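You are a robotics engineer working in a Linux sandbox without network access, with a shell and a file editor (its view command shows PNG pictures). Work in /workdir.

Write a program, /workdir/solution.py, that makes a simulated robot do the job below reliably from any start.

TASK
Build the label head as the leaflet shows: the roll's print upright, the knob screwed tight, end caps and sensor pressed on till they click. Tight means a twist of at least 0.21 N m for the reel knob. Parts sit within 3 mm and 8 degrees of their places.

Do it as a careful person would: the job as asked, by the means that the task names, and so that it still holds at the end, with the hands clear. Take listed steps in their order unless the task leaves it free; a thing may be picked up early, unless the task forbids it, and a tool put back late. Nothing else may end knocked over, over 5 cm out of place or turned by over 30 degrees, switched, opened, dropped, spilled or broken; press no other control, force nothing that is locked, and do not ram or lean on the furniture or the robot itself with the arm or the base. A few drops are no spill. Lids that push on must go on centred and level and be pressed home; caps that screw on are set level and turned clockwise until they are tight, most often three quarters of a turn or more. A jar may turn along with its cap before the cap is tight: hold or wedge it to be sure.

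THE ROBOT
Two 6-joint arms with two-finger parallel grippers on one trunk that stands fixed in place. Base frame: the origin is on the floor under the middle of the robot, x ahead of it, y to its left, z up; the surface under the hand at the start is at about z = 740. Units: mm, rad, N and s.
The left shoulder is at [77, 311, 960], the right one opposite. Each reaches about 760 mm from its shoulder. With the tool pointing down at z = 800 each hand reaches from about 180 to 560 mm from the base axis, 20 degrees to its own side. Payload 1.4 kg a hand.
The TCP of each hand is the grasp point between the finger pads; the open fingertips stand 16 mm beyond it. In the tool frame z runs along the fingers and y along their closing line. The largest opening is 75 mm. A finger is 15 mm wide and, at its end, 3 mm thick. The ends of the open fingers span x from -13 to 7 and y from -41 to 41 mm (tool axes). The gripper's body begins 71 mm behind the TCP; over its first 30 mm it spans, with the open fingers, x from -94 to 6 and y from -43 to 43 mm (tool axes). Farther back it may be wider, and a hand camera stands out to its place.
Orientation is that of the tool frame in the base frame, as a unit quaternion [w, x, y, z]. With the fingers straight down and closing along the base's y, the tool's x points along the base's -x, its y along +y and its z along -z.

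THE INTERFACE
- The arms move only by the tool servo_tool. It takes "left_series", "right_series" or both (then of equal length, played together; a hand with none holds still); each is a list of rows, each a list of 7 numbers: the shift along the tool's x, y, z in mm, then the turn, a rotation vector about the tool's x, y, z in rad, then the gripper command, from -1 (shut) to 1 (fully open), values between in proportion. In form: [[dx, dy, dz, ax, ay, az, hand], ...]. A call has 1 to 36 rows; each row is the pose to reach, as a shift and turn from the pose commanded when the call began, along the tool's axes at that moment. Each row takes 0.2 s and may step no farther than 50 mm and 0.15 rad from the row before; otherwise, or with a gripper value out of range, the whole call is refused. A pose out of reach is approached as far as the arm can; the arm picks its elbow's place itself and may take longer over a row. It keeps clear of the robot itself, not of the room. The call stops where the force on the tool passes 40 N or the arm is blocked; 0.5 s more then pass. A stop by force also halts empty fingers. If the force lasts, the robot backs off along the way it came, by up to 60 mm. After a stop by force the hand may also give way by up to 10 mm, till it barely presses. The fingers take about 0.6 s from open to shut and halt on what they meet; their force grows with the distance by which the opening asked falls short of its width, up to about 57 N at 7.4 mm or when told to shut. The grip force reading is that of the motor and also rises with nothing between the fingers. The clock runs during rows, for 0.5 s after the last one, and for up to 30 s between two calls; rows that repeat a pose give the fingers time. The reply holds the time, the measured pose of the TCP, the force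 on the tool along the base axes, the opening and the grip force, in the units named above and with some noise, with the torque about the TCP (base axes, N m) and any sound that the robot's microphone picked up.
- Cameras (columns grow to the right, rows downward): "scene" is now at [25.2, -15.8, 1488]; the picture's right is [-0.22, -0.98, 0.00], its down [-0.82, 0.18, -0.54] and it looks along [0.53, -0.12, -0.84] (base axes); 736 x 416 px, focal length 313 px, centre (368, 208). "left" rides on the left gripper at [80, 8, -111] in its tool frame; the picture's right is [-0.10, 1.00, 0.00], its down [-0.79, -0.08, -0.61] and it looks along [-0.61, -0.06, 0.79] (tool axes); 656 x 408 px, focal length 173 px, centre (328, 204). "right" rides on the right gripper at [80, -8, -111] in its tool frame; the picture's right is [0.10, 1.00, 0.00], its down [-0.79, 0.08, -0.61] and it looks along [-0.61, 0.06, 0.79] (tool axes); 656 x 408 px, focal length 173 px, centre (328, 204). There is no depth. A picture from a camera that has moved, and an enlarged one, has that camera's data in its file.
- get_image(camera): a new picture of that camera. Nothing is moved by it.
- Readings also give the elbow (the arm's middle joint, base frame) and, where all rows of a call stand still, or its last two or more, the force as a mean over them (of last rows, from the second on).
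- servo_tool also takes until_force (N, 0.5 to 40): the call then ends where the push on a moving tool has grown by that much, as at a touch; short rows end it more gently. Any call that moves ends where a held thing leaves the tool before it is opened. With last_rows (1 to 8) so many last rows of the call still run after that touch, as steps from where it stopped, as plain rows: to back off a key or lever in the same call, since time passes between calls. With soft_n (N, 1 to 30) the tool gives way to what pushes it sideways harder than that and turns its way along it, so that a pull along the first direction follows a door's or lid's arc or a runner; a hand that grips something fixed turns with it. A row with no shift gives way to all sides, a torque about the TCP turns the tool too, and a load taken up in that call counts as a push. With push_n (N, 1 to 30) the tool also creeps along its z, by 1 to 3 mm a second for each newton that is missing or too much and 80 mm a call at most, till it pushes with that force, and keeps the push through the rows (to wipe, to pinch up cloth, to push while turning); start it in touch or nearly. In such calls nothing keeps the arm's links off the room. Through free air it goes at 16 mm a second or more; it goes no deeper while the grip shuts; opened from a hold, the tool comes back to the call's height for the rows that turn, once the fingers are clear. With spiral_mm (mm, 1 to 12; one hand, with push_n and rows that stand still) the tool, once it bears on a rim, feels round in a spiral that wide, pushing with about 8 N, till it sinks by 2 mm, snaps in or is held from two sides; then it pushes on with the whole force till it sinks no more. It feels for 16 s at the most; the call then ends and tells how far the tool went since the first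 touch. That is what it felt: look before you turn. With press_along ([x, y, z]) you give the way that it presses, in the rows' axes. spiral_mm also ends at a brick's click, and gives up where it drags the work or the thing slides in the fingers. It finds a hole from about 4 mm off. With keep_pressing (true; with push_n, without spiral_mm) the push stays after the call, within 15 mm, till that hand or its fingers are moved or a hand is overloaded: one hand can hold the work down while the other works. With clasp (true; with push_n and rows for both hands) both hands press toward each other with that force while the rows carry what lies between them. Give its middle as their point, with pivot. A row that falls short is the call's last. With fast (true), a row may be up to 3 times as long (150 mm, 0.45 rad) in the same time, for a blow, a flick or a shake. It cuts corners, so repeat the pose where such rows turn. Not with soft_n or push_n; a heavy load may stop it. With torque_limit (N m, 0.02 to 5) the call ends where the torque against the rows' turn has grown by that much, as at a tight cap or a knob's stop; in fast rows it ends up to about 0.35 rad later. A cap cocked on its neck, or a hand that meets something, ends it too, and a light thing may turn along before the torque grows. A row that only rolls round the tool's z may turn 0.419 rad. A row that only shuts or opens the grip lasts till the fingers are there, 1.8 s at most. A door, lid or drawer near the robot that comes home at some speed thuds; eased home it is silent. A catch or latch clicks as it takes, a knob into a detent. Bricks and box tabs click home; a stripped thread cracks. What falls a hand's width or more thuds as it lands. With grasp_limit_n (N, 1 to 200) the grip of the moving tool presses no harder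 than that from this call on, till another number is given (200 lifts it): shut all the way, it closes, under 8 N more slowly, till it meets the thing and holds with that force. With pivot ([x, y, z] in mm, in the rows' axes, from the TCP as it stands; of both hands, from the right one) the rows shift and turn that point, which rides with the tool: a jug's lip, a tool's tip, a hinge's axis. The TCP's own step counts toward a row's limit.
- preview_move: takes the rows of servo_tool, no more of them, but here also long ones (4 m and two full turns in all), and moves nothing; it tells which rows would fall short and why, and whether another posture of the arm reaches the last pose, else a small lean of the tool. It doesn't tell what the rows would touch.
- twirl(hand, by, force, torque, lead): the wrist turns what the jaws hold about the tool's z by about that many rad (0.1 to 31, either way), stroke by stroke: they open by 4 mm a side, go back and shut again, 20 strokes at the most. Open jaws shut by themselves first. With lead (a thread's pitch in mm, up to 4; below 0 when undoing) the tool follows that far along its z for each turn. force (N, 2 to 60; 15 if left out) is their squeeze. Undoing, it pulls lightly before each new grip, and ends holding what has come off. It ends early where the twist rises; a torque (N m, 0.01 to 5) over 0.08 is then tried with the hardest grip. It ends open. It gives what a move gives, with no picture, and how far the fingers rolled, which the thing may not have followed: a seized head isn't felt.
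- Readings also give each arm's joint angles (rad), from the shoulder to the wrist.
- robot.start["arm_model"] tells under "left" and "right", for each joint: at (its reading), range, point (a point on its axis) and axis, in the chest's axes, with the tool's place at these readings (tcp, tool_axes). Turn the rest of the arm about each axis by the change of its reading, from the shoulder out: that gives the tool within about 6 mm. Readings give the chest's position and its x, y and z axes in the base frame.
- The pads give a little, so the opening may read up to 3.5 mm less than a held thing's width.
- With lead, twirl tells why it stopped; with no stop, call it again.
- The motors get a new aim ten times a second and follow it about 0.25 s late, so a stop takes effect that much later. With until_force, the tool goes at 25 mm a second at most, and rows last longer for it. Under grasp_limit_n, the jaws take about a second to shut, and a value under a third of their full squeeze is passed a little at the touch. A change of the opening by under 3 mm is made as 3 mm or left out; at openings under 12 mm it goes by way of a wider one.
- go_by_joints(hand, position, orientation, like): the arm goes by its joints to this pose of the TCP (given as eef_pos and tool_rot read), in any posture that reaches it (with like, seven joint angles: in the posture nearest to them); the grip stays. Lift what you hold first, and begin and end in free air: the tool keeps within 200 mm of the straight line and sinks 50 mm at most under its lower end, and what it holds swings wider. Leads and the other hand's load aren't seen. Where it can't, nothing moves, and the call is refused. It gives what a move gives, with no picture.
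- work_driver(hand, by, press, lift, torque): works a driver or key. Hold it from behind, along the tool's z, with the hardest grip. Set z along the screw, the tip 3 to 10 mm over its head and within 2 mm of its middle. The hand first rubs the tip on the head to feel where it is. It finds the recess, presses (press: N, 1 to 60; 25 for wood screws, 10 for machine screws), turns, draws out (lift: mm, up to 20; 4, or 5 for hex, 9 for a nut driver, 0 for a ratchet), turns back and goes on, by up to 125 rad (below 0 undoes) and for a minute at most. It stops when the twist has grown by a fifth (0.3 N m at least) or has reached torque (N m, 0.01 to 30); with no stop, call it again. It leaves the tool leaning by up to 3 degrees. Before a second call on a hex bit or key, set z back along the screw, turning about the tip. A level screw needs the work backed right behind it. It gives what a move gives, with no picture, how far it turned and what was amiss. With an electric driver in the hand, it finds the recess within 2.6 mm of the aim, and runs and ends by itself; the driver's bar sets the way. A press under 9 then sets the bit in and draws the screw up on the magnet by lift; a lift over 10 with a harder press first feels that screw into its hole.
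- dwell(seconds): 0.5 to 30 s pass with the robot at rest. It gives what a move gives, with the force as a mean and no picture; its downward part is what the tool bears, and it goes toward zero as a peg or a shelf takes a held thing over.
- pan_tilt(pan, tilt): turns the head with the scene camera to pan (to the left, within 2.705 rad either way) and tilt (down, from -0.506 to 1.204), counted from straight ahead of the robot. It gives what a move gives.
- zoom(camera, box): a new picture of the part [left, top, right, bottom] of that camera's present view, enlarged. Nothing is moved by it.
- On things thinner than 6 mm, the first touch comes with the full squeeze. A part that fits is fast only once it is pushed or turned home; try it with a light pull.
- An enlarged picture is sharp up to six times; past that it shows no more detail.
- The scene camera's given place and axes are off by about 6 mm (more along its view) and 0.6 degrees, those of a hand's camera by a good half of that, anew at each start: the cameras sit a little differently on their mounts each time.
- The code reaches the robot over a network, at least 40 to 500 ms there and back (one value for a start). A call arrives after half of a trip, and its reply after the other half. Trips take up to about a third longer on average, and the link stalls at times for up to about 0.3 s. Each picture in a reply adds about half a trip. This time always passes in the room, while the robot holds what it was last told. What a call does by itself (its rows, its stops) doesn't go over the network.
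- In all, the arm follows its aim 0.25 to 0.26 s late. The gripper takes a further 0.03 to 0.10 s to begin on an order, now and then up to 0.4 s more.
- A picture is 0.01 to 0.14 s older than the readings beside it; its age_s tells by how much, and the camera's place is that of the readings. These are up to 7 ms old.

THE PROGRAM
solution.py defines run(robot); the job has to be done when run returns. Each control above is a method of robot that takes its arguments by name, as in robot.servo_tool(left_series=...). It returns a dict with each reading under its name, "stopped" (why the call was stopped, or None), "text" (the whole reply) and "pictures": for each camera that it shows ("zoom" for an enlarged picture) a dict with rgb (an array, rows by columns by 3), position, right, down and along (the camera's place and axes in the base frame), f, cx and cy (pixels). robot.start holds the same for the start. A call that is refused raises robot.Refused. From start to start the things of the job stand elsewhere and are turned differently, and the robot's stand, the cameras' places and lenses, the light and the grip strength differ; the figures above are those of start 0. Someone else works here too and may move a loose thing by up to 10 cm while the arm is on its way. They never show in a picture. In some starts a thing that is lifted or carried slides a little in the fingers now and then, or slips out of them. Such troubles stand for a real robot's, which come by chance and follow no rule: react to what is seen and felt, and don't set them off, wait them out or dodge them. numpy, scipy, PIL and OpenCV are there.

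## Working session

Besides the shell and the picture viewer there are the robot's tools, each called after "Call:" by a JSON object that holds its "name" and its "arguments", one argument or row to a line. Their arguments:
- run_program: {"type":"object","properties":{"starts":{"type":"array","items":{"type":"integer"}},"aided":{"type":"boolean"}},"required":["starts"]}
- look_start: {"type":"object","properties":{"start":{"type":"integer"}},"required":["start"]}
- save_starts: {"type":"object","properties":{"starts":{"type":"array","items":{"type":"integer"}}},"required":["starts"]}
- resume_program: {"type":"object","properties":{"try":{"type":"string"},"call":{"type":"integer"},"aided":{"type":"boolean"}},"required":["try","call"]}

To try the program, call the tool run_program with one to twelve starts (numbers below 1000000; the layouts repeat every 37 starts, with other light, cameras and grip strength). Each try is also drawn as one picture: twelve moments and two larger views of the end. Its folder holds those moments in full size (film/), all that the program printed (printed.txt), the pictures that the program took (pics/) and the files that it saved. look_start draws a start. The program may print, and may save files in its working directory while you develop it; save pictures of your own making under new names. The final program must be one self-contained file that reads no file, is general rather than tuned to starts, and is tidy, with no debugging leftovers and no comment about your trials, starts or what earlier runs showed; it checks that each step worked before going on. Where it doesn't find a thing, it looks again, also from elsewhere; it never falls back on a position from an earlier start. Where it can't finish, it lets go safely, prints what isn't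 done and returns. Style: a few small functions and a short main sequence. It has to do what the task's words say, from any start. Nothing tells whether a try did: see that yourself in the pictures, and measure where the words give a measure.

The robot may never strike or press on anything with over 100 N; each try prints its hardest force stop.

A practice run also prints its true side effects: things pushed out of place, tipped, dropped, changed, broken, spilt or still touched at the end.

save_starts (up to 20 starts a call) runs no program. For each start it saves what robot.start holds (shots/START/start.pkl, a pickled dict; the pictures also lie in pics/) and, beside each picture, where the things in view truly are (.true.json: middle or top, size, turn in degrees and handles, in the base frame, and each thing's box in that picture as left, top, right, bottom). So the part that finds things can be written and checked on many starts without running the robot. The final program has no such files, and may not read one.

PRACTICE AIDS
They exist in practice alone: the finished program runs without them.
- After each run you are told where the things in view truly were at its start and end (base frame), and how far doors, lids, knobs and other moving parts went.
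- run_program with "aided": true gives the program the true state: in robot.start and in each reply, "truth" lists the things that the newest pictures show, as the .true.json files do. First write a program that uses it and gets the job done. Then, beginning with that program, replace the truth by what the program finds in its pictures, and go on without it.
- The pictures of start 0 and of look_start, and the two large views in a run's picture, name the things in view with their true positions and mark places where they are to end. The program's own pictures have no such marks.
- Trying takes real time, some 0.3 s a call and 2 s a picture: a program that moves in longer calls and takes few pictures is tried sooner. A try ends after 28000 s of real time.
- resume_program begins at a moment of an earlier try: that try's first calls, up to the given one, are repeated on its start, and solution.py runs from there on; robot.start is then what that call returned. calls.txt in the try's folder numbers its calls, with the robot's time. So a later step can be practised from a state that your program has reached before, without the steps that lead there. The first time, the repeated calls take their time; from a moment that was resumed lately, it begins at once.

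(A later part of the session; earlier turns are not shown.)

View /workdir/pics/l1.png

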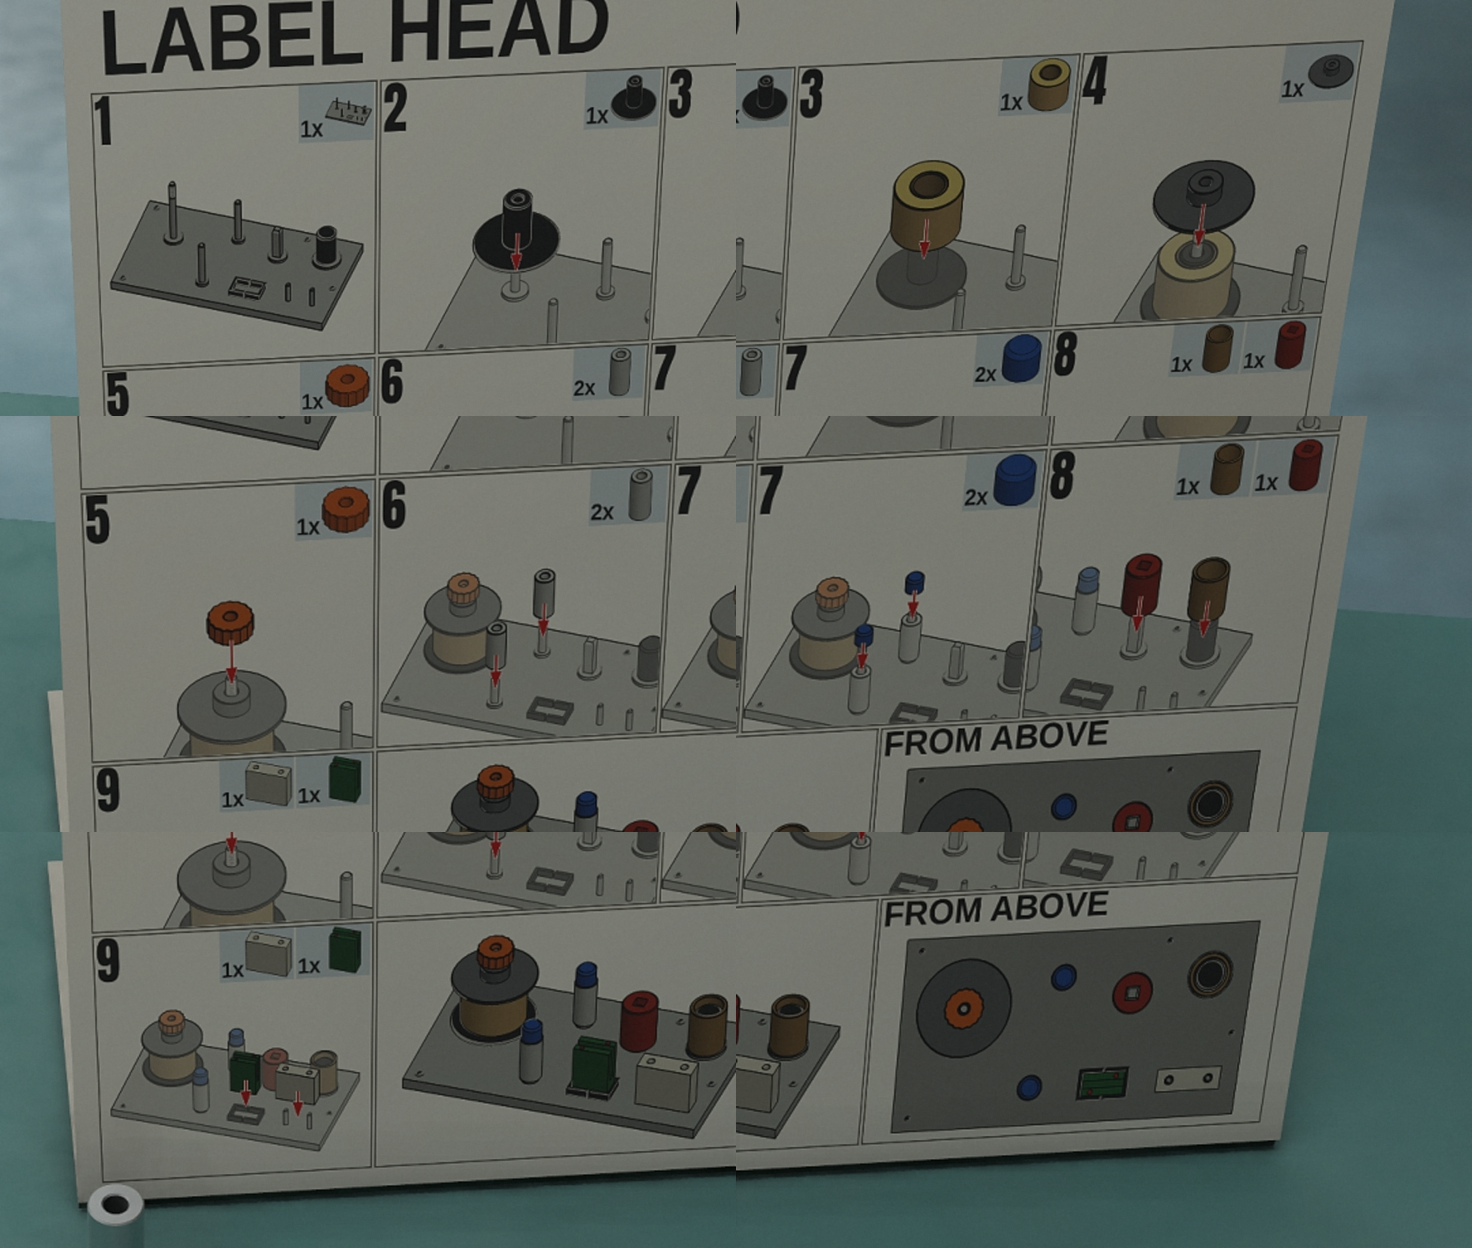

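View /workdir/pics/l2.png

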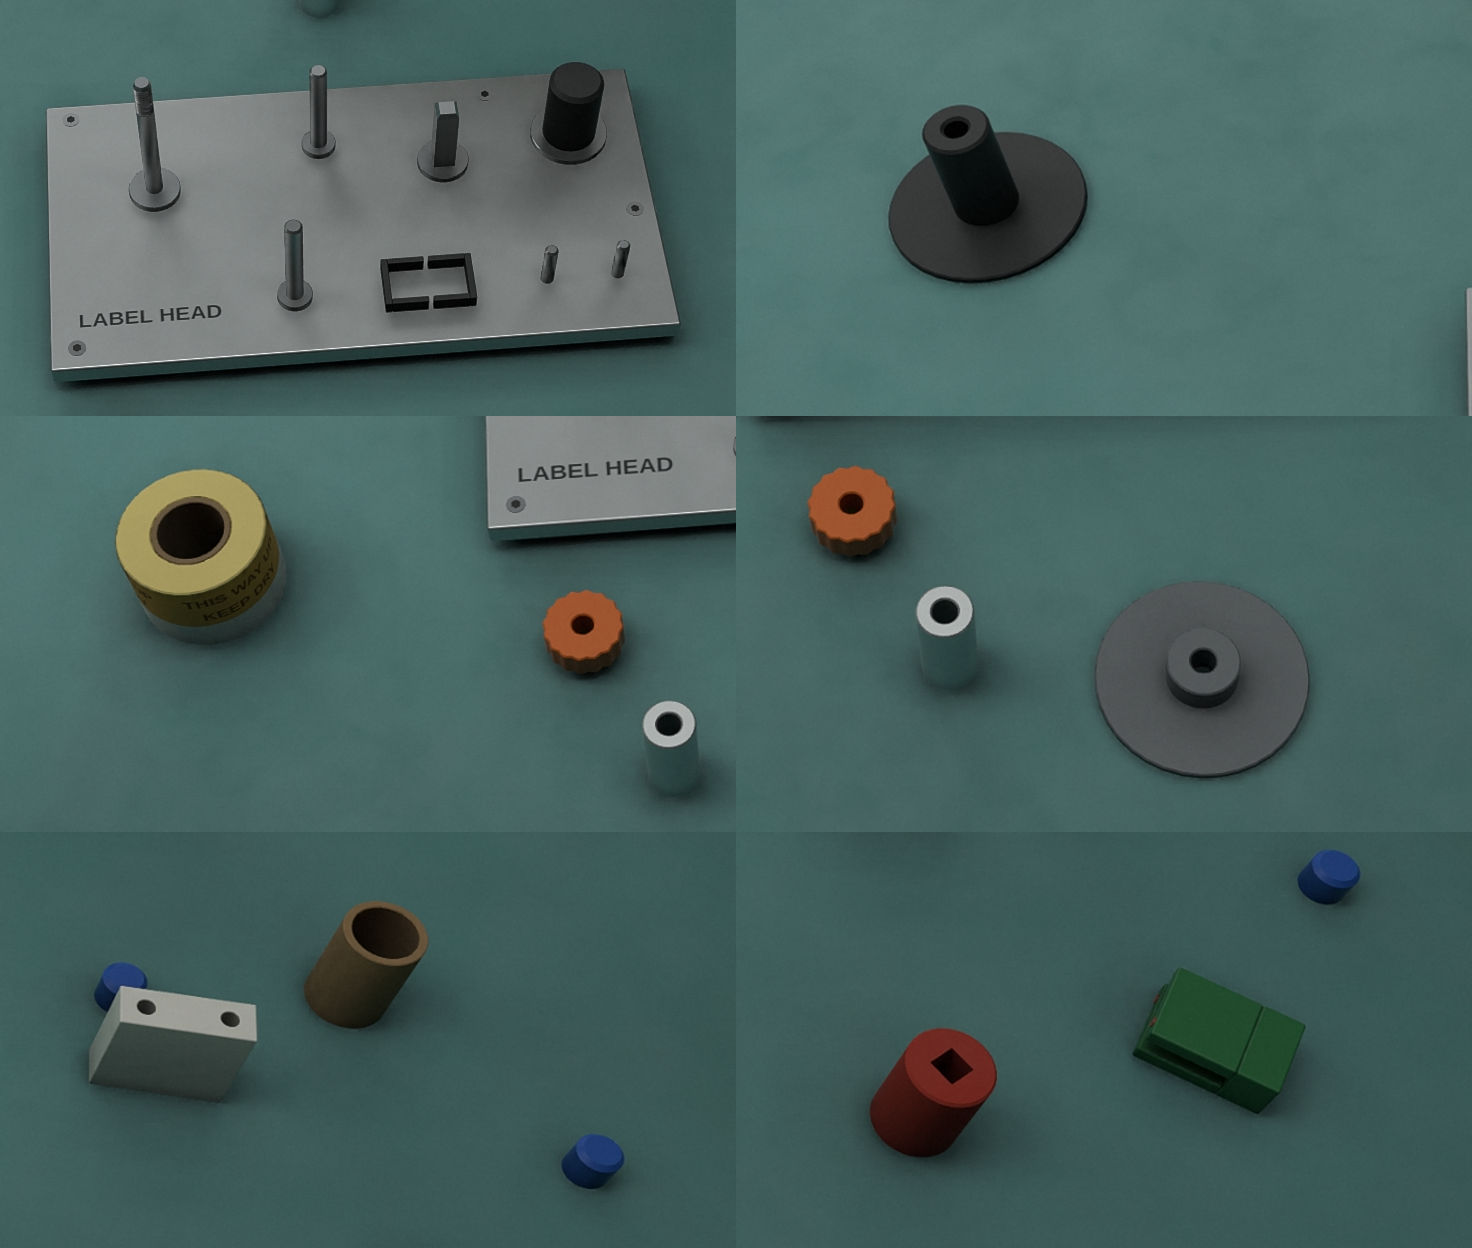

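```bash
cd /workdir; python3 -c "
import json,glob
for s in range(20):
    T={}
    for c in ['scene','left','right']:
        for t in json.load(open(f'shots/{s}/pics/000_{c}.true.json'))['things']:
            T[(t['name'],tuple(t['centre']))]=t
    print('==',s,len(T))
    for k,t in T.items():
        print('  ',t['name'],[int(x) for x in t['centre']],[int(x) for x in t['size']],int(t['yaw']),t['tilt'], {a:b for a,b in t.items() if a not in ('name','centre','size','yaw','tilt','box','foot_top_z')} or '', end=';')
    print()
" | sed 's/   / /g' | cut -c1-900
```

```text
== 0 13
 label head plate [509, -111, 786] [280, 150, 92] -89 0 ; reel hub [367, 202, 762] [76, 74, 44] -20 0 ; narrow label roll [510, 292, 760] [58, 57, 40] 60 0 ; reel disc [496, 153, 747] [76, 74, 15] -140 0 ; guide roller [583, 234, 761] [20, 20, 42] 54 0 ; guide roller [724, 263, 761] [20, 20, 42] 53 0 ; drive roller [356, 33, 761] [32, 32, 42] -13 0 ; card core [657, -253, 761] [33, 33, 42] -80 0 ; peel block [378, -218, 761] [52, 18, 42] 116 0 ; reel knob [301, 353, 748] [32, 32, 17] 13 0 ; end cap [595, 179, 747] [18, 18, 14] -128 0 ; end cap [634, -348, 747] [18, 18, 14] 135 0 ; gap sensor [299, -360, 749] [34, 18, 48] -36 90 ;
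== 1 13
 label head plate [571, 58, 786] [280, 150, 92] -78 0 ; reel hub [646, 406, 762] [76, 74, 44] 5 0 ; narrow label roll [441, 288, 760] [58, 57, 40] -156 0 ; reel disc [383, 1, 747] [76, 74, 15] 155 0 ; guide roller [712, 90, 761] [20, 20, 42] -103 0 ; guide roller [378, 90, 761] [20, 20, 42] 125 0 ; drive roller [438, -261, 761] [32, 32, 42] -50 0 ; card core [638, -345, 761] [33, 33, 42] 161 0 ; peel block [588, -264, 761] [52, 18, 42] 86 0 ; reel knob [430, 133, 748] [32, 32, 17] 139 0 ; end cap [627, -251, 747] [18, 18, 14] -158 0 ; end cap [562, -429, 747] [18, 18, 14] -60 0 ; gap sensor [480, -374, 749] [34, 18, 48] 155 90 ;
== 2 13
 label head plate [378, -177, 786] [280, 150, 92] 175 0 ; reel hub [383, 330, 762] [76, 74, 44] -90 0 ; narrow label roll [430, 123, 760] [58, 57, 40] 68 0 ; reel disc [305, 10, 747] [76, 74, 15] -33 0 ; guide roller [357, 254, 761] [20, 20, 42] 19 0 ; guide roller [476, 273, 761] [20, 20, 42] 91 0 ; drive roller [293, -301, 761] [32, 32, 42] 126 0 ; card core [468, -483, 761] [33, 33, 42] 65 0 ; peel block [300, -477, 761] [52, 18, 42] 40 0 ; reel knob [343, 175, 748] [32, 32, 17] -163 0 ; end cap [448, 49, 747] [18, 18, 14] 32 0 ; end cap [581, -336, 747] [18, 18, 14] 34 0 ; gap sensor [508, -417, 749] [34, 18, 48] -52 90 ;
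== 3 13
 label head plate [466, -117, 786] [280, 150, 92] 174 0 ; reel hub [401, 64, 762] [76, 74, 44] 55 0 ; narrow label roll [410, 350, 760] [58, 57, 40] -35 0 ; reel disc [490, 234, 747] [76, 74, 15] 139 0 ; guide roller [314, 28, 761] [20, 20, 42] 2 0 ; guide roller [335, 171, 761] [20, 20, 42] 19 0 ; drive roller [524, -461, 761] [32, 32, 42] 52 0 ; card core [344, -286, 761] [33, 33, 42] -110 0 ; peel block [280, -155, 761] [52, 18, 42] -100 0 ; reel knob [557, 90, 748] [32, 32, 17] 10 0 ; end cap [645, -137, 747] [18, 18, 14] 78 0 ; end cap [584, -252, 747] [18, 18, 14] 49 0 ; gap sensor [579, -379, 749] [34, 18, 48] -150 90 ;
== 4 13
 label head plate [456, 32, 786] [280, 150, 92] 8 0 ; reel hub [302, 219, 762] [76, 74, 44] -93 0 ; narrow label roll [271, 335, 760] [58, 57, 40] 32 0 ; reel disc [407, 249, 747] [76, 74, 15] 163 0 ; guide roller [481, -96, 761] [20, 20, 42] -152 0 ; guide roller [417, 355, 761] [20, 20, 42] -91 0 ; drive roller [310, -278, 761] [32, 32, 42] 56 0 ; card core [385, -214, 761] [33, 33, 42] 30 0 ; peel block [293, -177, 761] [52, 18, 42] 141 0 ; reel knob [497, 170, 748] [32, 32, 17] -131 0 ; end cap [418, -144, 747] [18, 18, 14] -154 0 ; end cap [375, -333, 747] [18, 18, 14] -42 0 ; gap sensor [547, -424, 749] [34, 18, 48] 141 90 ;
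== 5 13
 label head plate [417, -19, 786] [280, 150, 92] -89 0 ; reel hub [483, 379, 762] [76, 74, 44] -174 0 ; narrow label roll [261, -8, 760] [58, 57, 40] 75 0 ; reel disc [270, 162, 747] [76, 74, 15] 81 0 ; guide roller [432, 214, 761] [20, 20, 42] 12 0 ; guide roller [265, 84, 761] [20, 20, 42] -113 0 ; drive roller [532, -304, 761] [32, 32, 42] 162 0 ; card core [347, -205, 761] [33, 33, 42] 166 0 ; peel block [540, -14, 761] [52, 18, 42] -14 0 ; reel knob [297, 287, 748] [32, 32, 17] -120 0 ; end cap [309, -125, 747] [18, 18, 14] -59 0 ; end cap [368, -432, 747] [18, 18, 14] 39 0 ; gap sensor [466, -262, 749] [34, 18, 48] -2 90 ;
== 6 13
 label head plate [514, 68, 786] [280, 150, 92] -88 0 ; reel hub [488, 382, 762] [76, 74, 44] -32 0 ; narrow label roll [425, 494, 760] [58, 57, 40] -151 0 ; reel disc [380, 86, 747] [76, 74, 15] 90 0 ; guide roller [394, 348, 761] [20, 20, 42] -97 0 ; guide roller [394, 272, 761] [20, 20, 42] -114 0 ; drive roller [626, -316, 761] [32, 32, 42] 42 0 ; card core [604, -116, 761] [33, 33, 42] 137 0 ; peel block [455, -121, 761] [52, 18, 42] -53 0 ; reel knob [578, 315, 748] [32, 32, 17] -115 0 ; end cap [542, -229, 747] [18, 18, 14] 30 0 ; end cap [590, -246, 747] [18, 18, 14] 141 0 ; gap sensor [719, -221, 749] [34, 18, 48] -22 90 ;
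== 7 13
 label head plate [431, -76, 786] [280, 150, 92] -9 0 ; reel hub [573, 357, 762] [76, 74, 44] 137 0 ; narrow label roll [365, 409, 760] [58, 57, 40] 127 0 ; reel disc [423, 216, 747] [76, 74, 15] 136 0 ; guide roller [632, 146, 761] [20, 20, 42] -180 0 ; guide roller [419, 111, 761] [20, 20, 42] 24 0 ; drive roller [415, -320, 761] [32, 32, 42] 141 0 ; card core [523, -253, 761] [33, 33, 42] -133 0 ; peel block [473, -378, 761] [52, 18, 42] 102 0 ; reel knob [529, 197, 748] [32, 32, 17] 109 0 ; end cap [337, -216, 747] [18, 18, 14] -107 0 ; end cap [636, -274, 747] [18, 18, 14] 39 0 ; gap sensor [666, -193, 749] [34, 18, 48] -66 90 ;
== 8 13
 label head plate [372, -82, 786] [280, 150, 92] 88 0 ; reel hub [292, 156, 762] [76, 74, 44] 35 0 ; narrow label roll [473, 252, 760] [58, 57, 40] -178 0 ; reel disc [532, -12, 747] [76, 74, 15] 96 0 ; guide roller [260, -168, 761] [20, 20, 42] -60 0 ; guide roller [475, 153, 761] [20, 20, 42] -4 0 ; drive roller [552, -397, 761] [32, 32, 42] -74 0 ; card core [459, -401, 761] [33, 33, 42] 10 0 ; peel block [219, -407, 761] [52, 18, 42] 134 0 ; reel knob [498, 91, 748] [32, 32, 17] 117 0 ; end cap [537, -182, 747] [18, 18, 14] 179 0 ; end cap [221, -335, 747] [18, 18, 14] 154 0 ; gap sensor [276, -301, 749] [34, 18, 48] -14 90 ;
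== 9 13
 label head plate [430, 0, 786] [280, 150, 92] -90 0 ; reel hub [239, 229, 762] [76, 74, 44] -61 0 ; narrow label roll [514, 344, 760] [58, 57, 40] 61 0 ; reel disc [586, 94, 747] [76, 74, 15] -7 0 ; guide roller [297, 102, 761] [20, 20, 42] 111 0 ; guide roller [484, 256, 761] [20, 20, 42] 53 0 ; drive roller [341, -391, 761] [32, 32, 42] 163 0 ; card core [314, -270, 761] [33, 33, 42] 27 0 ; peel block [283, -325, 761] [52, 18, 42] -20 0 ; reel knob [336, 301, 748] [32, 32, 17] 94 0 ; end cap [629, -19, 747] [18, 18, 14] 104 0 ; end cap [374, -476, 747] [18, 18, 14] 83 0 ; gap sensor [410, -213, 749] [34, 18, 48] -29 90 ;
== 10 12
 label head plate [579, -122, 786] [280, 150, 92] 1 0 ; reel hub [543, 151, 762] [76, 74, 44] -61 0 ; narrow label roll [451, 309, 760] [58, 57, 40] 47 0 ; reel disc [374, 70, 747] [76, 74, 15] -60 0 ; guide roller [447, 380, 761] [20, 20, 42] 125 0 ; guide roller [662, 65, 761] [20, 20, 42] -168 0 ; drive roller [381, -303, 761] [32, 32, 42] 55 0 ; card core [403, -234, 761] [33, 33, 42] -13 0 ; peel block [470, -387, 761] [52, 18, 42] -156 0 ; reel knob [639, 195, 748] [32, 32, 17] 150 0 ; end cap [471, -2, 747] [18, 18, 14] 91 0 ; gap sensor [526, -262, 749] [34, 18, 48] -34 90 ;
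== 11 13
 label head plate [489, -83, 786] [280, 150, 92] -162 0 ; reel hub [511, 302, 762] [76, 74, 44] 13 0 ; narrow label roll [377, 316, 760] [58, 57, 40] 170 0 ; reel disc [529, 133, 747] [76, 74, 15] 116 0 ; guide roller [435, 79, 761] [20, 20, 42] 14 0 ; guide roller [610, 81, 761] [20, 20, 42] 140 0 ; drive roller [293, -121, 761] [32, 32, 42] -56 0 ; card core [712, -248, 761] [33, 33, 42] -7 0 ; peel block [399, -352, 761] [52, 18, 42] 153 0 ; reel knob [640, 152, 748] [32, 32, 17] -54 0 ; end cap [540, -312, 747] [18, 18, 14] -36 0 ; end cap [464, -495, 747] [18, 18, 14] -64 0 ; gap sensor [356, -285, 749] [34, 18, 48] -15 90 ;
== 12 13
 label head plate [513, -108, 786] [280, 150, 92] -98 0 ; reel hub [639, 123, 762] [76, 74, 44] -68 0 ; narrow label roll [389, 116, 760] [58, 57, 40] 83 0 ; reel disc [686, -14, 747] [76, 74, 15] -76 0 ; guide roller [526, 323, 761] [20, 20, 42] 8 0 ; guide roller [485, 75, 761] [20, 20, 42] 84 0 ; drive roller [391, -322, 761] [32, 32, 42] 126 0 ; card core [378, -238, 761] [33, 33, 42] 0 0 ; peel block [372, -10, 761] [52, 18, 42] 157 0 ; reel knob [393, 265, 748] [32, 32, 17] 70 0 ; end cap [635, -247, 747] [18, 18, 14] -27 0 ; end cap [480, -437, 747] [18, 18, 14] -7 0 ; gap sensor [663, -458, 749] [34, 18, 48] -169 90 ;
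== 13 13
 label head plate [484, -117, 786] [280, 150, 92] -90 0 ; reel hub [447, 146, 762] [76, 74, 44] 102 0 ; narrow label roll [638, 84, 760] [58, 57, 40] -38 0 ; reel disc [336, -31, 747] [76, 74, 15] 43 0 ; guide roller [434, 49, 761] [20, 20, 42] 93 0 ; guide roller [560, 85, 761] [20, 20, 42] 102 0 ; drive roller [333, -134, 761] [32, 32, 42] -68 0 ; card core [466, -384, 761] [33, 33, 42] -13 0 ; peel block [678, -131, 761] [52, 18, 42] -78 0 ; reel knob [639, 178, 748] [32, 32, 17] 63 0 ; end cap [683, -60, 747] [18, 18, 14] 106 0 ; end cap [540, -293, 747] [18, 18, 14] -95 0 ; gap sensor [479, -453, 749] [34, 18, 48] 10 90 ;
== 14 13
 label head plate [472, -101, 786] [280, 150, 92] -12 0 ; reel hub [411, 352, 762] [76, 74, 44] -51 0 ; narrow label roll [624, 254, 760] [58, 57, 40] -32 0 ; reel disc [475, 91, 747] [76, 74, 15] 123 0 ; guide roller [344, 222, 761] [20, 20, 42] -10 0 ; guide roller [578, 29, 761] [20, 20, 42] -109 0 ; drive roller [665, -143, 761] [32, 32, 42] -9 0 ; card core [424, -418, 761] [33, 33, 42] -116 0 ; peel block [680, -62, 761] [52, 18, 42] -105 0 ; reel knob [677, 119, 748] [32, 32, 17] -179 0 ; end cap [329, -244, 747] [18, 18, 14] -17 0 ; end cap [548, -404, 747] [18, 18, 14] -137 0 ; gap sensor [415, -345, 749] [34, 18, 48] 28 90 ;
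== 15 13
 label head plate [478, -113, 786] [280, 150, 92] -102 0 ; reel hub [370, 107, 762] [76, 74, 44] 23 0 ; narrow label roll [377, 329, 760] [58, 57, 40] -9 0 ; reel disc [515, 183, 747] [76, 74, 15] 140 0 ; guide roller [659, 131, 761] [20, 20, 42] -148 0 ; guide roller [620, -73, 761] [20, 20, 42] 26 0 ; drive roller [345, -490, 761] [32, 32, 42] 49 0 ; card core [408, -328, 761] [33, 33, 42] -170 0 ; peel block [341, -405, 761] [52, 18, 42] -79 0 ; reel knob [380, 244, 748] [32, 32, 17] 115 0 ; end cap [634, -167, 747] [18, 18, 14] 144 0 ; end cap [631, -253, 747] [18, 18, 14] -162 0 ; gap sensor [639, -345, 749] [34, 18, 48] 174 90 ;
== 16 13
 label head plate [347, -104, 786] [280, 150, 92] 61 0 ; reel hub [284, 116, 762] [76, 74, 44] -95 0 ; narrow label roll [327, 240, 760] [58, 57, 40] -19 0 ; reel disc [580, 141, 747] [76, 74, 15] -171 0 ; guide roller [530, -88, 761] [20, 20, 42] -42 0 ; guide roller [510, 68, 761] [20, 20, 42] -105 0 ; drive roller [410, -522, 761] [32, 32, 42] 47 0 ; card core [273, -302, 761] [33, 33, 42] -149 0 ; peel block [533, 5, 761] [52, 18, 42] -144 0 ; reel knob [445, 221, 748] [32, 32, 17] -160 0 ; end cap [304, -430, 747] [18, 18, 14] 71 0 ; end cap [440, -460, 747] [18, 18, 14] -66 0 ; gap sensor [585, -460, 749] [34, 18, 48] 37 90 ;
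== 17 13
 label head plate [428, 239, 786] [280, 150, 92] -90 0 ; reel hub [488, 593, 762] [76, 74, 44] -27 0 ; narrow label roll [361, 523, 760] [58, 57, 40] -48 0 ; reel disc [642, 371, 747] [76, 74, 15] -84 0 ; guide roller [632, 211, 761] [20, 20, 42] -97 0 ; guide roller [767, 372, 761] [20, 20, 42] -30 0 ; drive roller [376, -173, 761] [32, 32, 42] 107 0 ; card core [633, 44, 761] [33, 33, 42] -144 0 ; peel block [432, -67, 761] [52, 18, 42] -176 0 ; reel knob [315, 172, 748] [32, 32, 17] 86 0 ; end cap [595, 162, 747] [18, 18, 14] -92 0 ; end cap [535, -140, 747] [18, 18, 14] 22 0 ; gap sensor [359, -270, 749] [34, 18, 48] 149 90 ;
== 18 13
 label head plate [480, -50, 786] [280, 150, 92] -90 0 ; reel hub [643, 49, 762] [76, 74, 44] 110 0 ; narrow label roll [367, 302, 760] [58, 57, 40] 59 0 ; reel disc [479, 365, 747] [76, 74, 15] 21 0 ; guide roller [656, -55, 761] [20, 20, 42] 78 0 ; guide roller [555, 227, 761] [20, 20, 42] 21 0 ; drive roller [383, -242, 761] [32, 32, 42] -17 0 ; card core [303, -449, 761] [33, 33, 42] -163 0 ; peel block [320, -63, 761] [52, 18, 42] 165 0 ; reel knob [398, 163, 748] [32, 32, 17] 146 0 ; end cap [343, -155, 747] [18, 18, 14] -56 0 ; end cap [464, -230, 747] [18, 18, 14] -140 0 ; gap sensor [618, -200, 749] [34, 18, 48] 67 90 ;
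== 19 12
 label head plate [480, -150, 786] [280, 150, 92] -90 0 ; reel hub [704, 180, 762] [76, 74, 44] -33 0 ; narrow label roll [386, 41, 760] [58, 57, 40] 80 0 ; reel disc [556, 72, 747] [76, 74, 15] 20 0 ; guide roller [548, 169, 761] [20, 20, 42] -25 0 ; guide roller [478, 22, 761] [20, 20, 42] 101 0 ; drive roller [495, -353, 761] [32, 32, 42] 157 0 ; card core [343, -268, 761] [33, 33, 42] -131 0 ; peel block [341, -412, 761] [52, 18, 42] 49 0 ; reel knob [348, -96, 748] [32, 32, 17] 158 0 ; end cap [442, -347, 747] [18, 18, 14] 18 0 ; gap sensor [541, -613, 749] [34, 18, 48] -41 90 ;
```

```bash
cd /workdir; python3 -c "
import cv2,numpy as np,pickle
ims=[pickle.load(open(f'shots/{s}/start.pkl','rb'))['pictures']['scene']['rgb'][...,::-1].copy() for s in range(20)]
for i,m in enumerate(ims): cv2.putText(m,str(i),(5,25),0,1,(0,255,255),2)
for k in range(2):
    a=ims[k*10:k*10+10]
    cv2.imwrite(f'pics/all{k}.png', np.vstack([np.hstack(a[i:i+2]) for i in range(0,10,2)]))
"
```

```text
(no output)
```

View /workdir/pics/all0.png

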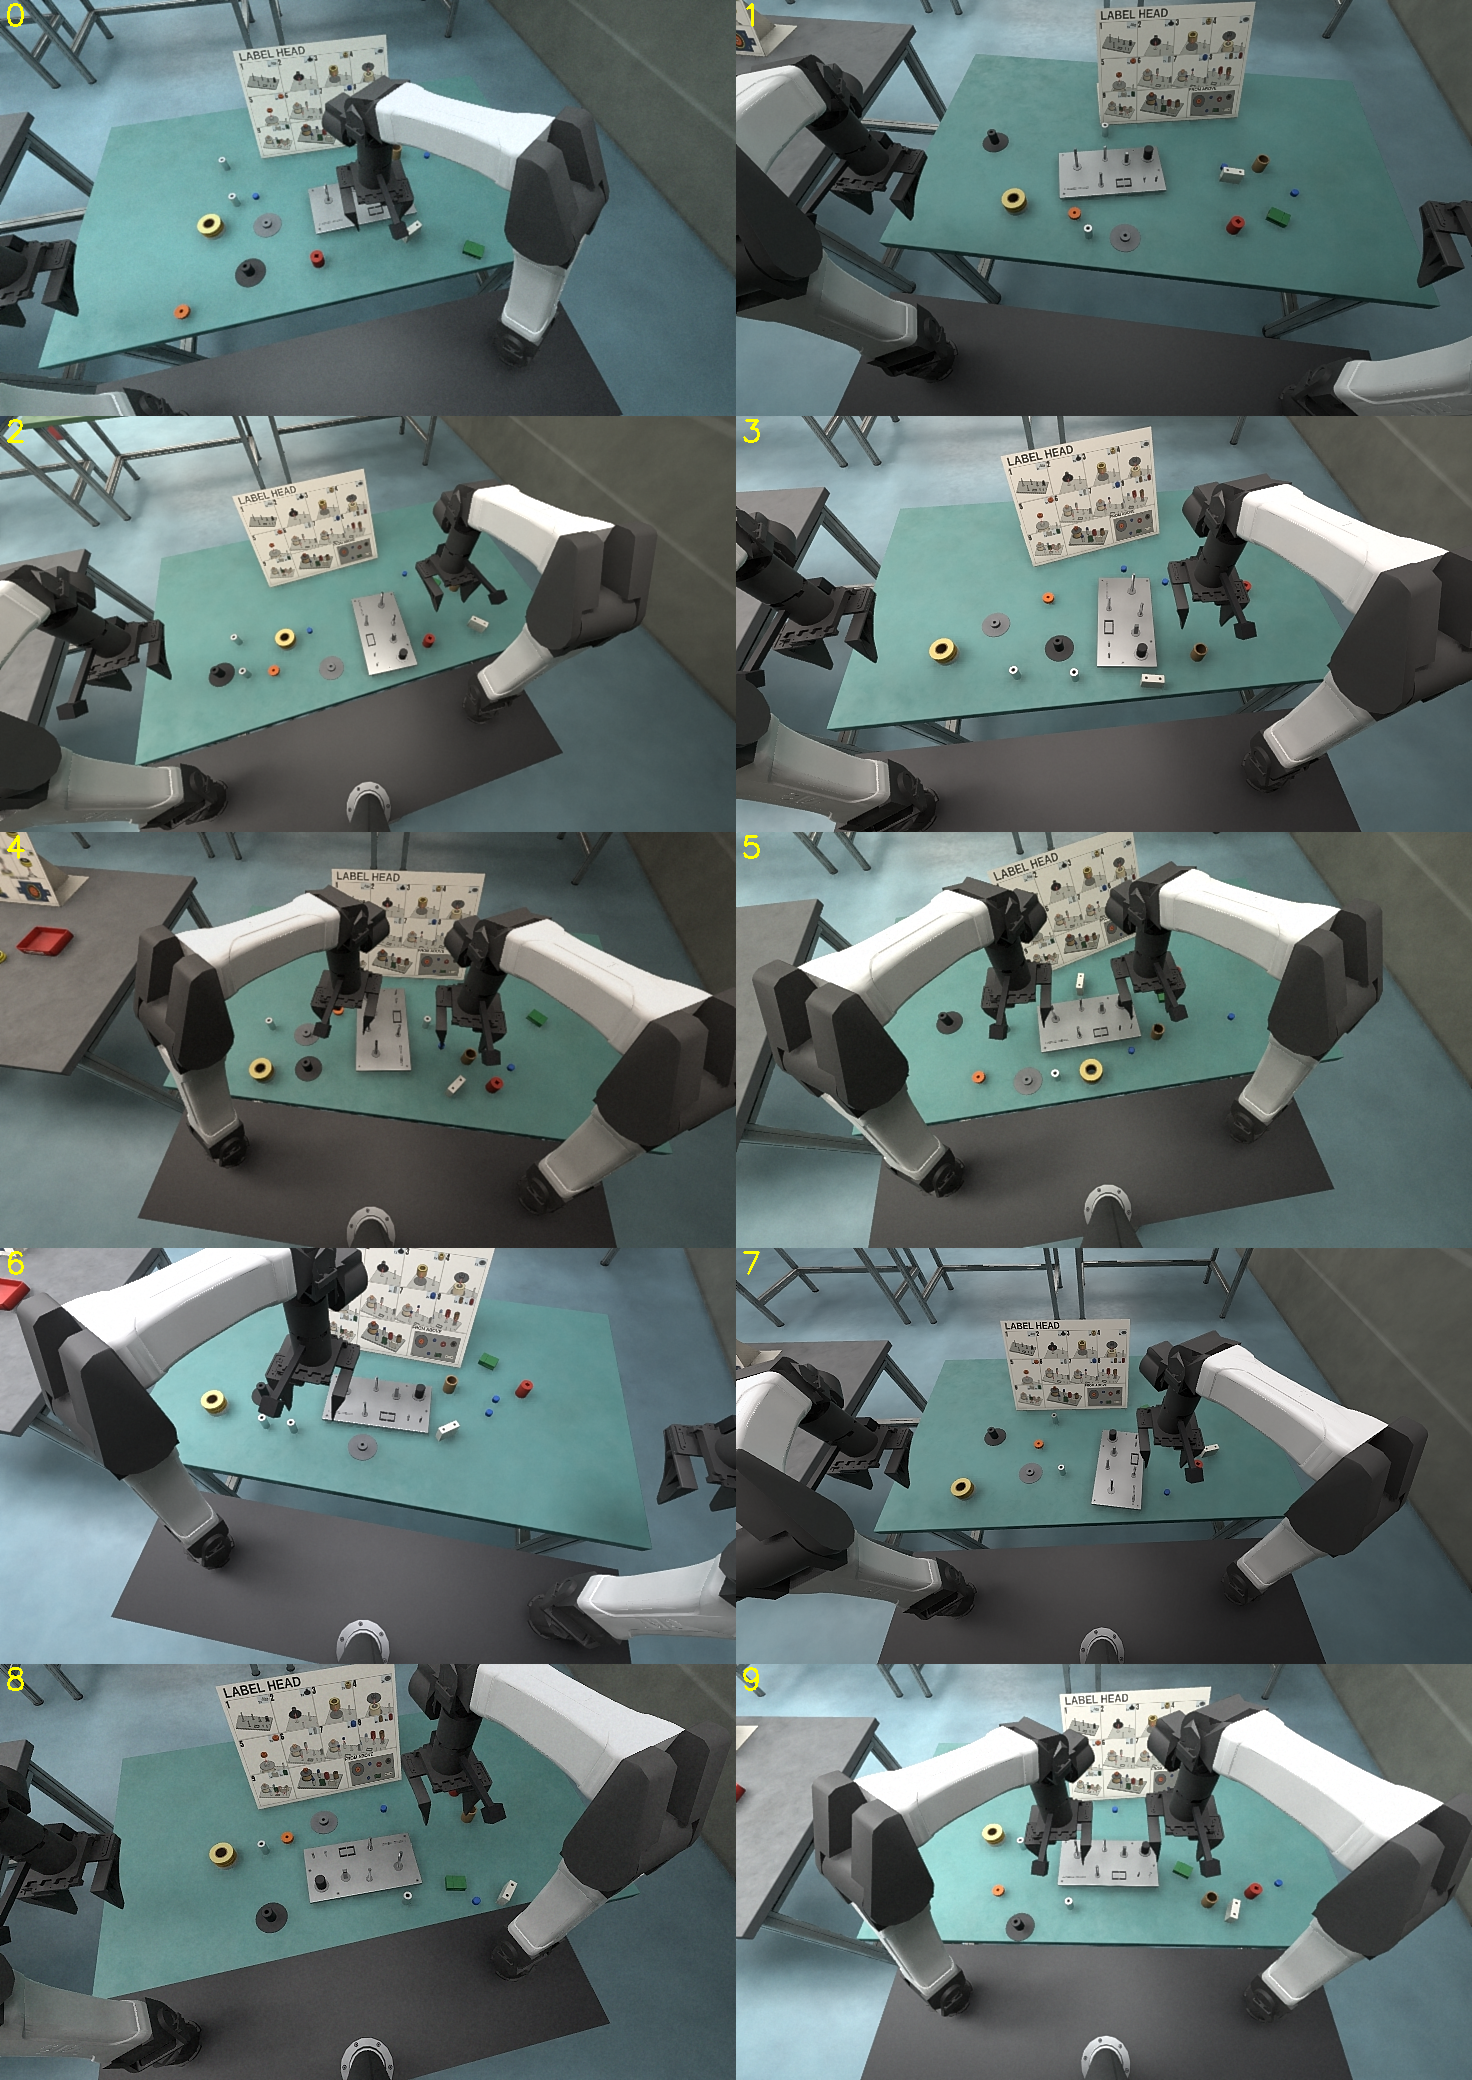

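```bash
mkdir -p /workdir/dev; cd /workdir; cat > dev/err0.py <<'EOF'
import json,pickle,numpy as np
from scipy.optimize import least_squares
from scipy.spatial.transform import Rotation as Ro
np.set_printoptions(precision=2,suppress=True,linewidth=200)
for s in range(20):
    d=pickle.load(open(f'shots/{s}/start.pkl','rb'))
    out=f'{s:2d} '
    for c in ['scene','left','right']:
        p=d['pictures'][c]; T=json.load(open(f'shots/{s}/pics/000_{c}.true.json'))['things']
        H,W=p['rgb'].shape[:2]
        T=[t for t in T if 'plate' not in t['name'] and 'hub' not in t['name'] and t['box'][0]>1 and t['box'][2]<W-2 and t['box'][1]>1]
        if len(T)<5: out+=' |  -- '; continue
        X=np.array([t['centre'] for t in T]); uv=np.array([[(t['box'][0]+t['box'][2])/2,(t['box'][1]+t['box'][3])/2] for t in T])
        R=np.array([p['right'],p['down'],p['along']])
        def f(x):
            Y=(X-p['position']-x[3:])@(R@Ro.from_rotvec(x[:3]).as_matrix().T).T
            return np.r_[(Y[:,:2]/Y[:,2:]*p['f']+[p['cx'],p['cy']]-uv).ravel(), x[3:]/15]
        r=least_squares(f,np.zeros(6),loss='soft_l1')
        out+=f" | {c[0]} f{p['f']:.0f} n{len(T)} {np.degrees(r.x[:3])} {r.x[3:].round(0)} {np.median(abs(r.fun)):.1f}"
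    print(out)
B={'l':np.array([60,300]),'r':np.array([60,-300])}
for s in range(20):
    T=json.load(open(f'shots/{s}/pics/000_scene.true.json'))['things']
    P=T[0]; a=np.radians(P['yaw']); R=np.array([[np.cos(a),-np.sin(a)],[np.sin(a),np.cos(a)]])
    dist=lambda p:int(min(np.linalg.norm(p[:2]-b) for b in B.values()))
    print(s,[dist(np.array(P['centre'][:2])+R@np.array(q)) for q in [(-95,20),(-30,-42),(-15,45),(45,30),(108,42),(35,-45),(100,-42)]], sorted([(dist(np.array(t['centre'])),t['name']) for t in T[1:]])[-2:], min(dist(np.array(t['centre'])) for t in T))
EOF
python3 dev/err0.py
```

```text
Traceback (most recent call last):
  File "/workdir/dev/err0.py", line 11, in <module>
    T=[t for t in T if 'plate' not in t['name'] and 'hub' not in t['name'] and t['box'][0]>1 and t['box'][2]<W-2 and t['box'][1]>1]
                                                                               ~^^^^^^^
KeyError: 'box'
```

```bash
cd /workdir; sed -i "s/if 'plate' not in t\['name'\]/if 'box' in t and 'plate' not in t['name']/" dev/err0.py; python3 dev/err0.py
```

```text
 0  | s f313 n11 [-0.04  0.02 -0.27] [-2. -3. -7.] 0.2 | l f173 n5 [ 2.44 -2.11  0.43] [-7. -3.  0.] 0.5 | r f173 n7 [ 0.12 -1.23 -1.66] [-3.  6. -7.] 0.2
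 1  | s f329 n11 [0.13 0.4  0.13] [  8.   1. -16.] 0.2 | l f173 n10 [ 0.69 -0.03 -1.86] [2. 3. 1.] 0.4 | r f173 n9 [ 0.19  2.21 -3.59] [ 9. 21. -6.] 0.4
 2  | s f251 n9 [-0.38 -0.78 -0.18] [ -2.   5. -14.] 0.4 | l f173 n8 [0.04 1.33 1.43] [ 3. -7. -1.] 0.3 | r f173 n10 [0.74 1.74 3.88] [-2. -5.  4.] 0.3
 3  | s f314 n10 [ 0.67 -0.25  0.05] [  0. -16. -14.] 0.5 | l f173 n11 [-4.06  0.93  1.88] [-1. -2.  4.] 0.3 | r f173 n10 [-0.68 -1.68 -2.04] [ -6.   3. -13.] 0.3
 4  | s f291 n10 [0.29 0.57 0.03] [-10.  -0.   4.] 0.3 | l f173 n11 [-1.42  0.2  -2.91] [ 0.  9. -4.] 0.4 | r f173 n11 [-0.96  0.36  0.96] [-7. -4. -2.] 0.3
 5  | s f289 n9 [0.12 0.06 0.82] [-4.  8.  1.] 0.3 | l f173 n11 [ 3.04  1.28 -5.24] [ 8. 13. -2.] 0.3 | r f173 n10 [-1.97  1.45  2.89] [ 3. -4.  2.] 0.3
 6  | s f320 n10 [-0.62  0.7  -0.09] [ 4. -0. -6.] 0.2 | l f173 n8 [ 2.52  0.95 -2.44] [7. 7. 1.] 0.3 | r f173 n6 [-2.24 -0.1   1.8 ] [ 0. -2. 12.] 0.8
 7  | s f260 n8 [ 0.01 -0.28 -0.04] [-4. -3.  4.] 0.3 | l f173 n10 [-0.02 -1.49  0.21] [-3.  2. -2.] 0.2 | r f173 n9 [ 0.87 -1.68 -1.75] [-10.   4.  -5.] 0.3
 8  | s f319 n11 [-1.09 -0.71 -0.37] [-8. 12. -9.] 0.3 | l f173 n8 [-0.35  0.17 -6.02] [1. 2. 1.] 0.2 | r f173 n10 [-3.   -2.42  2.15] [-5.  1. -4.] 0.5
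 9  | s f289 n11 [ 0.18 -0.06 -0.05] [-7.  2. -8.] 0.2 | l f173 n11 [-2.66 -1.35  0.7 ] [ -6.  -3. -10.] 0.3 | r f173 n10 [-1.51 -3.42  1.08] [-14.   2.  -2.] 0.3
10  | s f280 n9 [-0.08  0.17 -0.19] [ 3. -2.  0.] 0.1 | l f173 n10 [-0.36 -1.81  0.79] [ 0. -8. -7.] 0.3 | r f173 n9 [-1.67  2.89  1.04] [12.  8.  2.] 0.5
11  | s f251 n9 [ 0.28  0.62 -0.37] [ 7. -3. -5.] 0.3 | l f173 n6 [-0.54 -0.28  0.93] [-3.  2.  1.] 0.2 | r f173 n9 [ 0.35 -1.79  0.65] [-13.   1.   1.] 0.3
12  | s f279 n10 [ 0.01 -0.16  0.34] [-7.  1. -6.] 0.2 | l f173 n8 [-0.54 -3.19  3.44] [ -6.  -9. -10.] 0.4 | r f173 n8 [-0.68  1.26 -2.57] [ 0.  6. -2.] 0.2
13  | s f262 n8 [-0.59 -0.14  0.55] [ 3. 18.  3.] 0.2 | l f173 n8 [ 1.18 -1.65  2.37] [-8. -8. -1.] 0.5 | r f173 n9 [ 0.74 -1.22 -2.07] [1. 3. 6.] 0.4
14  | s f261 n11 [-0.35  0.01 -0.43] [ 8.  1. -5.] 0.2 | l f173 n9 [-0.1  -0.45 -1.53] [ 1.  2. -6.] 0.2 | r f173 n9 [-1.21  1.74  0.92] [ 3. -1.  2.] 0.2
15  | s f297 n10 [ 0.67 -0.5   0.18] [-1. -7.  9.] 0.3 | l f173 n8 [0.2  1.97 1.63] [-0.  3. -4.] 0.2 | r f173 n10 [ 0.67 -4.61 -3.02] [-11.   8.  -8.] 0.3
16  | s f301 n8 [-0.9  -0.53 -0.48] [-1. 14. -7.] 0.3 | l f173 n11 [ 0.31 -2.53 -1.98] [ -4.  -0. -13.] 0.3 | r f173 n9 [-0.87 -3.22 -2.04] [-7.  5. -8.] 0.3
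17  | s f294 n8 [0.82 0.27 0.26] [ -1. -10.  10.] 0.5 | l f173 n10 [ 0.69 -0.05 -0.41] [-6. -0. -4.] 0.3 | r f173 n8 [-0.27 -0.11 -0.68] [-1.  0. -6.] 0.2
18  | s f340 n8 [ 0.3  -0.5  -0.39] [-4. -4. -3.] 0.3 | l f173 n9 [-1.09 -2.85 -1.4 ] [-11.   2.  -2.] 0.4 | r f173 n11 [ 1.53 -3.24  2.76] [-11.  -5.  -7.] 0.4
19  | s f275 n9 [-0.04 -0.53  0.06] [-5. -7. -8.] 0.2 | l f173 n6 [ 1.56 -1.41  0.93] [-4. -2. -2.] 0.3 | r f173 n10 [-0.51 -0.85 -1.56] [-10.   6.  -7.] 0.4
0 [547, 461, 534, 501, 499, 432, 418] [(598, 'card core'), (665, 'guide roller')] 246
1 [530, 513, 593, 616, 631, 553, 551] [(595, 'reel hub'), (684, 'guide roller')] 380
2 [421, 387, 337, 287, 225, 334, 281] [(463, 'gap sensor'), (522, 'end cap')] 233
3 [521, 492, 438, 391, 331, 441, 389] [(539, 'reel knob'), (607, 'end cap')] 263
4 [397, 469, 437, 494, 540, 525, 581] [(467, 'guide roller'), (502, 'gap sensor')] 213
5 [436, 427, 499, 454, 436, 397, 364] [(472, 'drive roller'), (558, 'peel block')] 237
6 [490, 458, 543, 558, 564, 490, 493] [(574, 'card core'), (663, 'gap sensor')] 335
7 [381, 383, 453, 487, 544, 434, 492] [(592, 'guide roller'), (615, 'gap sensor')] 289
8 [314, 399, 335, 387, 386, 437, 456] [(501, 'drive roller'), (552, 'reel disc')] 164
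9 [440, 424, 503, 474, 454, 419, 384] [(564, 'reel disc'), (634, 'end cap')] 192
10 [466, 508, 550, 600, 664, 570, 634] [(588, 'reel knob'), (646, 'guide roller')] 321
11 [572, 518, 490, 432, 368, 455, 392] [(598, 'reel knob'), (654, 'card core')] 293
12 [562, 473, 538, 497, 486, 435, 409] [(623, 'gap sensor'), (688, 'reel disc')] 323
13 [523, 437, 509, 474, 471, 406, 390] [(640, 'peel block'), (667, 'end cap')] 319
14 [401, 408, 475, 511, 569, 461, 519] [(643, 'reel knob'), (664, 'peel block')] 274
15 [534, 444, 503, 458, 442, 400, 369] [(604, 'guide roller'), (622, 'guide roller')] 299
16 [254, 343, 315, 377, 418, 399, 455] [(548, 'gap sensor'), (557, 'peel block')] 213
17 [389, 327, 415, 411, 443, 336, 363] [(627, 'card core'), (710, 'guide roller')] 285
18 [508, 470, 535, 494, 483, 432, 406] [(634, 'reel hub'), (644, 'guide roller')] 285
19 [503, 418, 493, 462, 463, 392, 381] [(573, 'gap sensor'), (655, 'reel hub')] 284
```

```bash
cd /workdir; cat > dev/kin.py <<'EOF'
import numpy as np
from scipy.spatial.transform import Rotation as Ro
def rot(v): return Ro.from_rotvec(v).as_matrix()
def quat(q): return Ro.from_quat([q[1],q[2],q[3],q[0]]).as_matrix()
def fk_model(m,q):
    R=np.eye(3); p=np.zeros(3); pts=[]; axs=[]
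    for i in range(7):
        a=np.array(m['axis'][i],float); o=np.array(m['point'][i],float)
        pts.append(R@o+p); axs.append(R@a)
        if not a.any(): continue
        Q=rot(a/np.linalg.norm(a)*(q[i]-m['at'][i]))
        p=R@(o-Q@o)+p; R=R@Q
    return R@np.array(m['tcp'])+p, R@np.array(m['tool_axes']).T, np.array(pts), np.array(axs)
if __name__=='__main__':
    import pickle
    np.set_printoptions(precision=3,suppress=True,linewidth=200)
    for s in (0,5):
      d=pickle.load(open(f'shots/{s}/start.pkl','rb'))
      for h in ('left','right'):
        p,R,pts,axs=fk_model(d['arm_model'][h],[0,0,0,np.pi/2,np.pi/2,np.pi/2,0])
        print(h,p,R.tolist() and R.round(3).tolist()); print(pts.round(1).tolist()); print(axs.round(3).tolist())
        c=d['pictures'][h]; Rt=quat(d[h+'_tool_rot'])
        print('cam',Rt.T@(c['position']-d[h+'_eef_pos']),(Rt.T@np.array([c['right'],c['down'],c['along']]).T).T.round(3).tolist(),c['f'])
EOF
python3 dev/kin.py
```

```text
left [280.979 300.037  83.683] [[-1.0, -0.0, 0.0], [-0.0, 1.0, 0.0], [-0.0, 0.0, -1.0]]
[[60.0, 300.0, -40.9], [80.0, 300.0, -0.0], [80.0, 300.0, -0.0], [80.0, 299.9, 264.0], [325.0, 300.0, 324.0], [364.5, 300.0, 250.0], [325.0, 300.0, 214.8]]
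[[0.0, 0.0, -1.0], [0.0, 1.0, 0.0], [0.0, 0.0, 0.0], [0.0, 1.0, 0.0], [0.0, 1.0, 0.0], [1.0, -0.0, 0.0], [-0.0, -0.0, 1.0]]
cam [  79.956    6.594 -110.871] [[-0.097, 0.995, 0.0], [-0.787, -0.076, -0.612], [-0.609, -0.059, 0.791]] 173.1
right [ 281.038 -300.048   83.721] [[-1.0, -0.0, 0.0], [-0.0, 1.0, -0.0], [-0.0, -0.0, -1.0]]
[[60.0, -300.0, -40.9], [80.0, -300.0, 0.0], [80.0, -300.0, 0.0], [80.0, -300.0, 264.0], [325.0, -300.0, 324.0], [364.5, -299.9, 250.0], [325.0, -300.0, 214.7]]
[[0.0, 0.0, 1.0], [0.0, 1.0, 0.0], [0.0, 0.0, 0.0], [0.0, 1.0, 0.0], [0.0, 1.0, 0.0], [-1.0, 0.0, -0.0], [0.0, -0.0, -1.0]]
cam [  80.531   -7.944 -110.953] [[0.099, 0.995, -0.001], [-0.786, 0.077, -0.613], [-0.61, 0.062, 0.79]] 173.1
left [280.995 299.971  83.689] [[-1.0, 0.0, -0.0], [0.0, 1.0, 0.0], [0.0, 0.0, -1.0]]
[[60.0, 300.0, -40.9], [80.0, 300.0, 0.0], [80.0, 300.0, 0.0], [80.0, 300.0, 264.0], [325.0, 300.0, 324.0], [364.5, 300.0, 250.0], [325.0, 300.0, 214.7]]
[[0.0, 0.0, -1.0], [-0.0, 1.0, 0.0], [0.0, 0.0, 0.0], [-0.0, 1.0, -0.0], [-0.0, 1.0, -0.0], [1.0, 0.0, -0.0], [0.0, -0.0, 1.0]]
cam [  79.373    7.255 -110.881] [[-0.099, 0.995, 0.002], [-0.788, -0.077, -0.611], [-0.607, -0.062, 0.792]] 173.1
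right [ 281.    -300.016   83.664] [[-1.0, -0.0, -0.0], [-0.0, 1.0, -0.0], [0.0, -0.0, -1.0]]
[[60.0, -300.0, -40.9], [80.0, -300.0, -0.0], [80.0, -300.0, -0.0], [80.0, -299.9, 264.0], [325.0, -299.9, 324.0], [364.5, -300.0, 250.0], [325.0, -300.0, 214.7]]
[[0.0, 0.0, 1.0], [-0.0, 1.0, 0.0], [0.0, 0.0, 0.0], [-0.0, 1.0, 0.0], [-0.0, 1.0, 0.0], [-1.0, -0.0, 0.0], [-0.0, -0.0, -1.0]]
cam [  80.684   -7.896 -110.949] [[0.097, 0.995, 0.001], [-0.787, 0.077, -0.612], [-0.609, 0.059, 0.791]] 173.1
```

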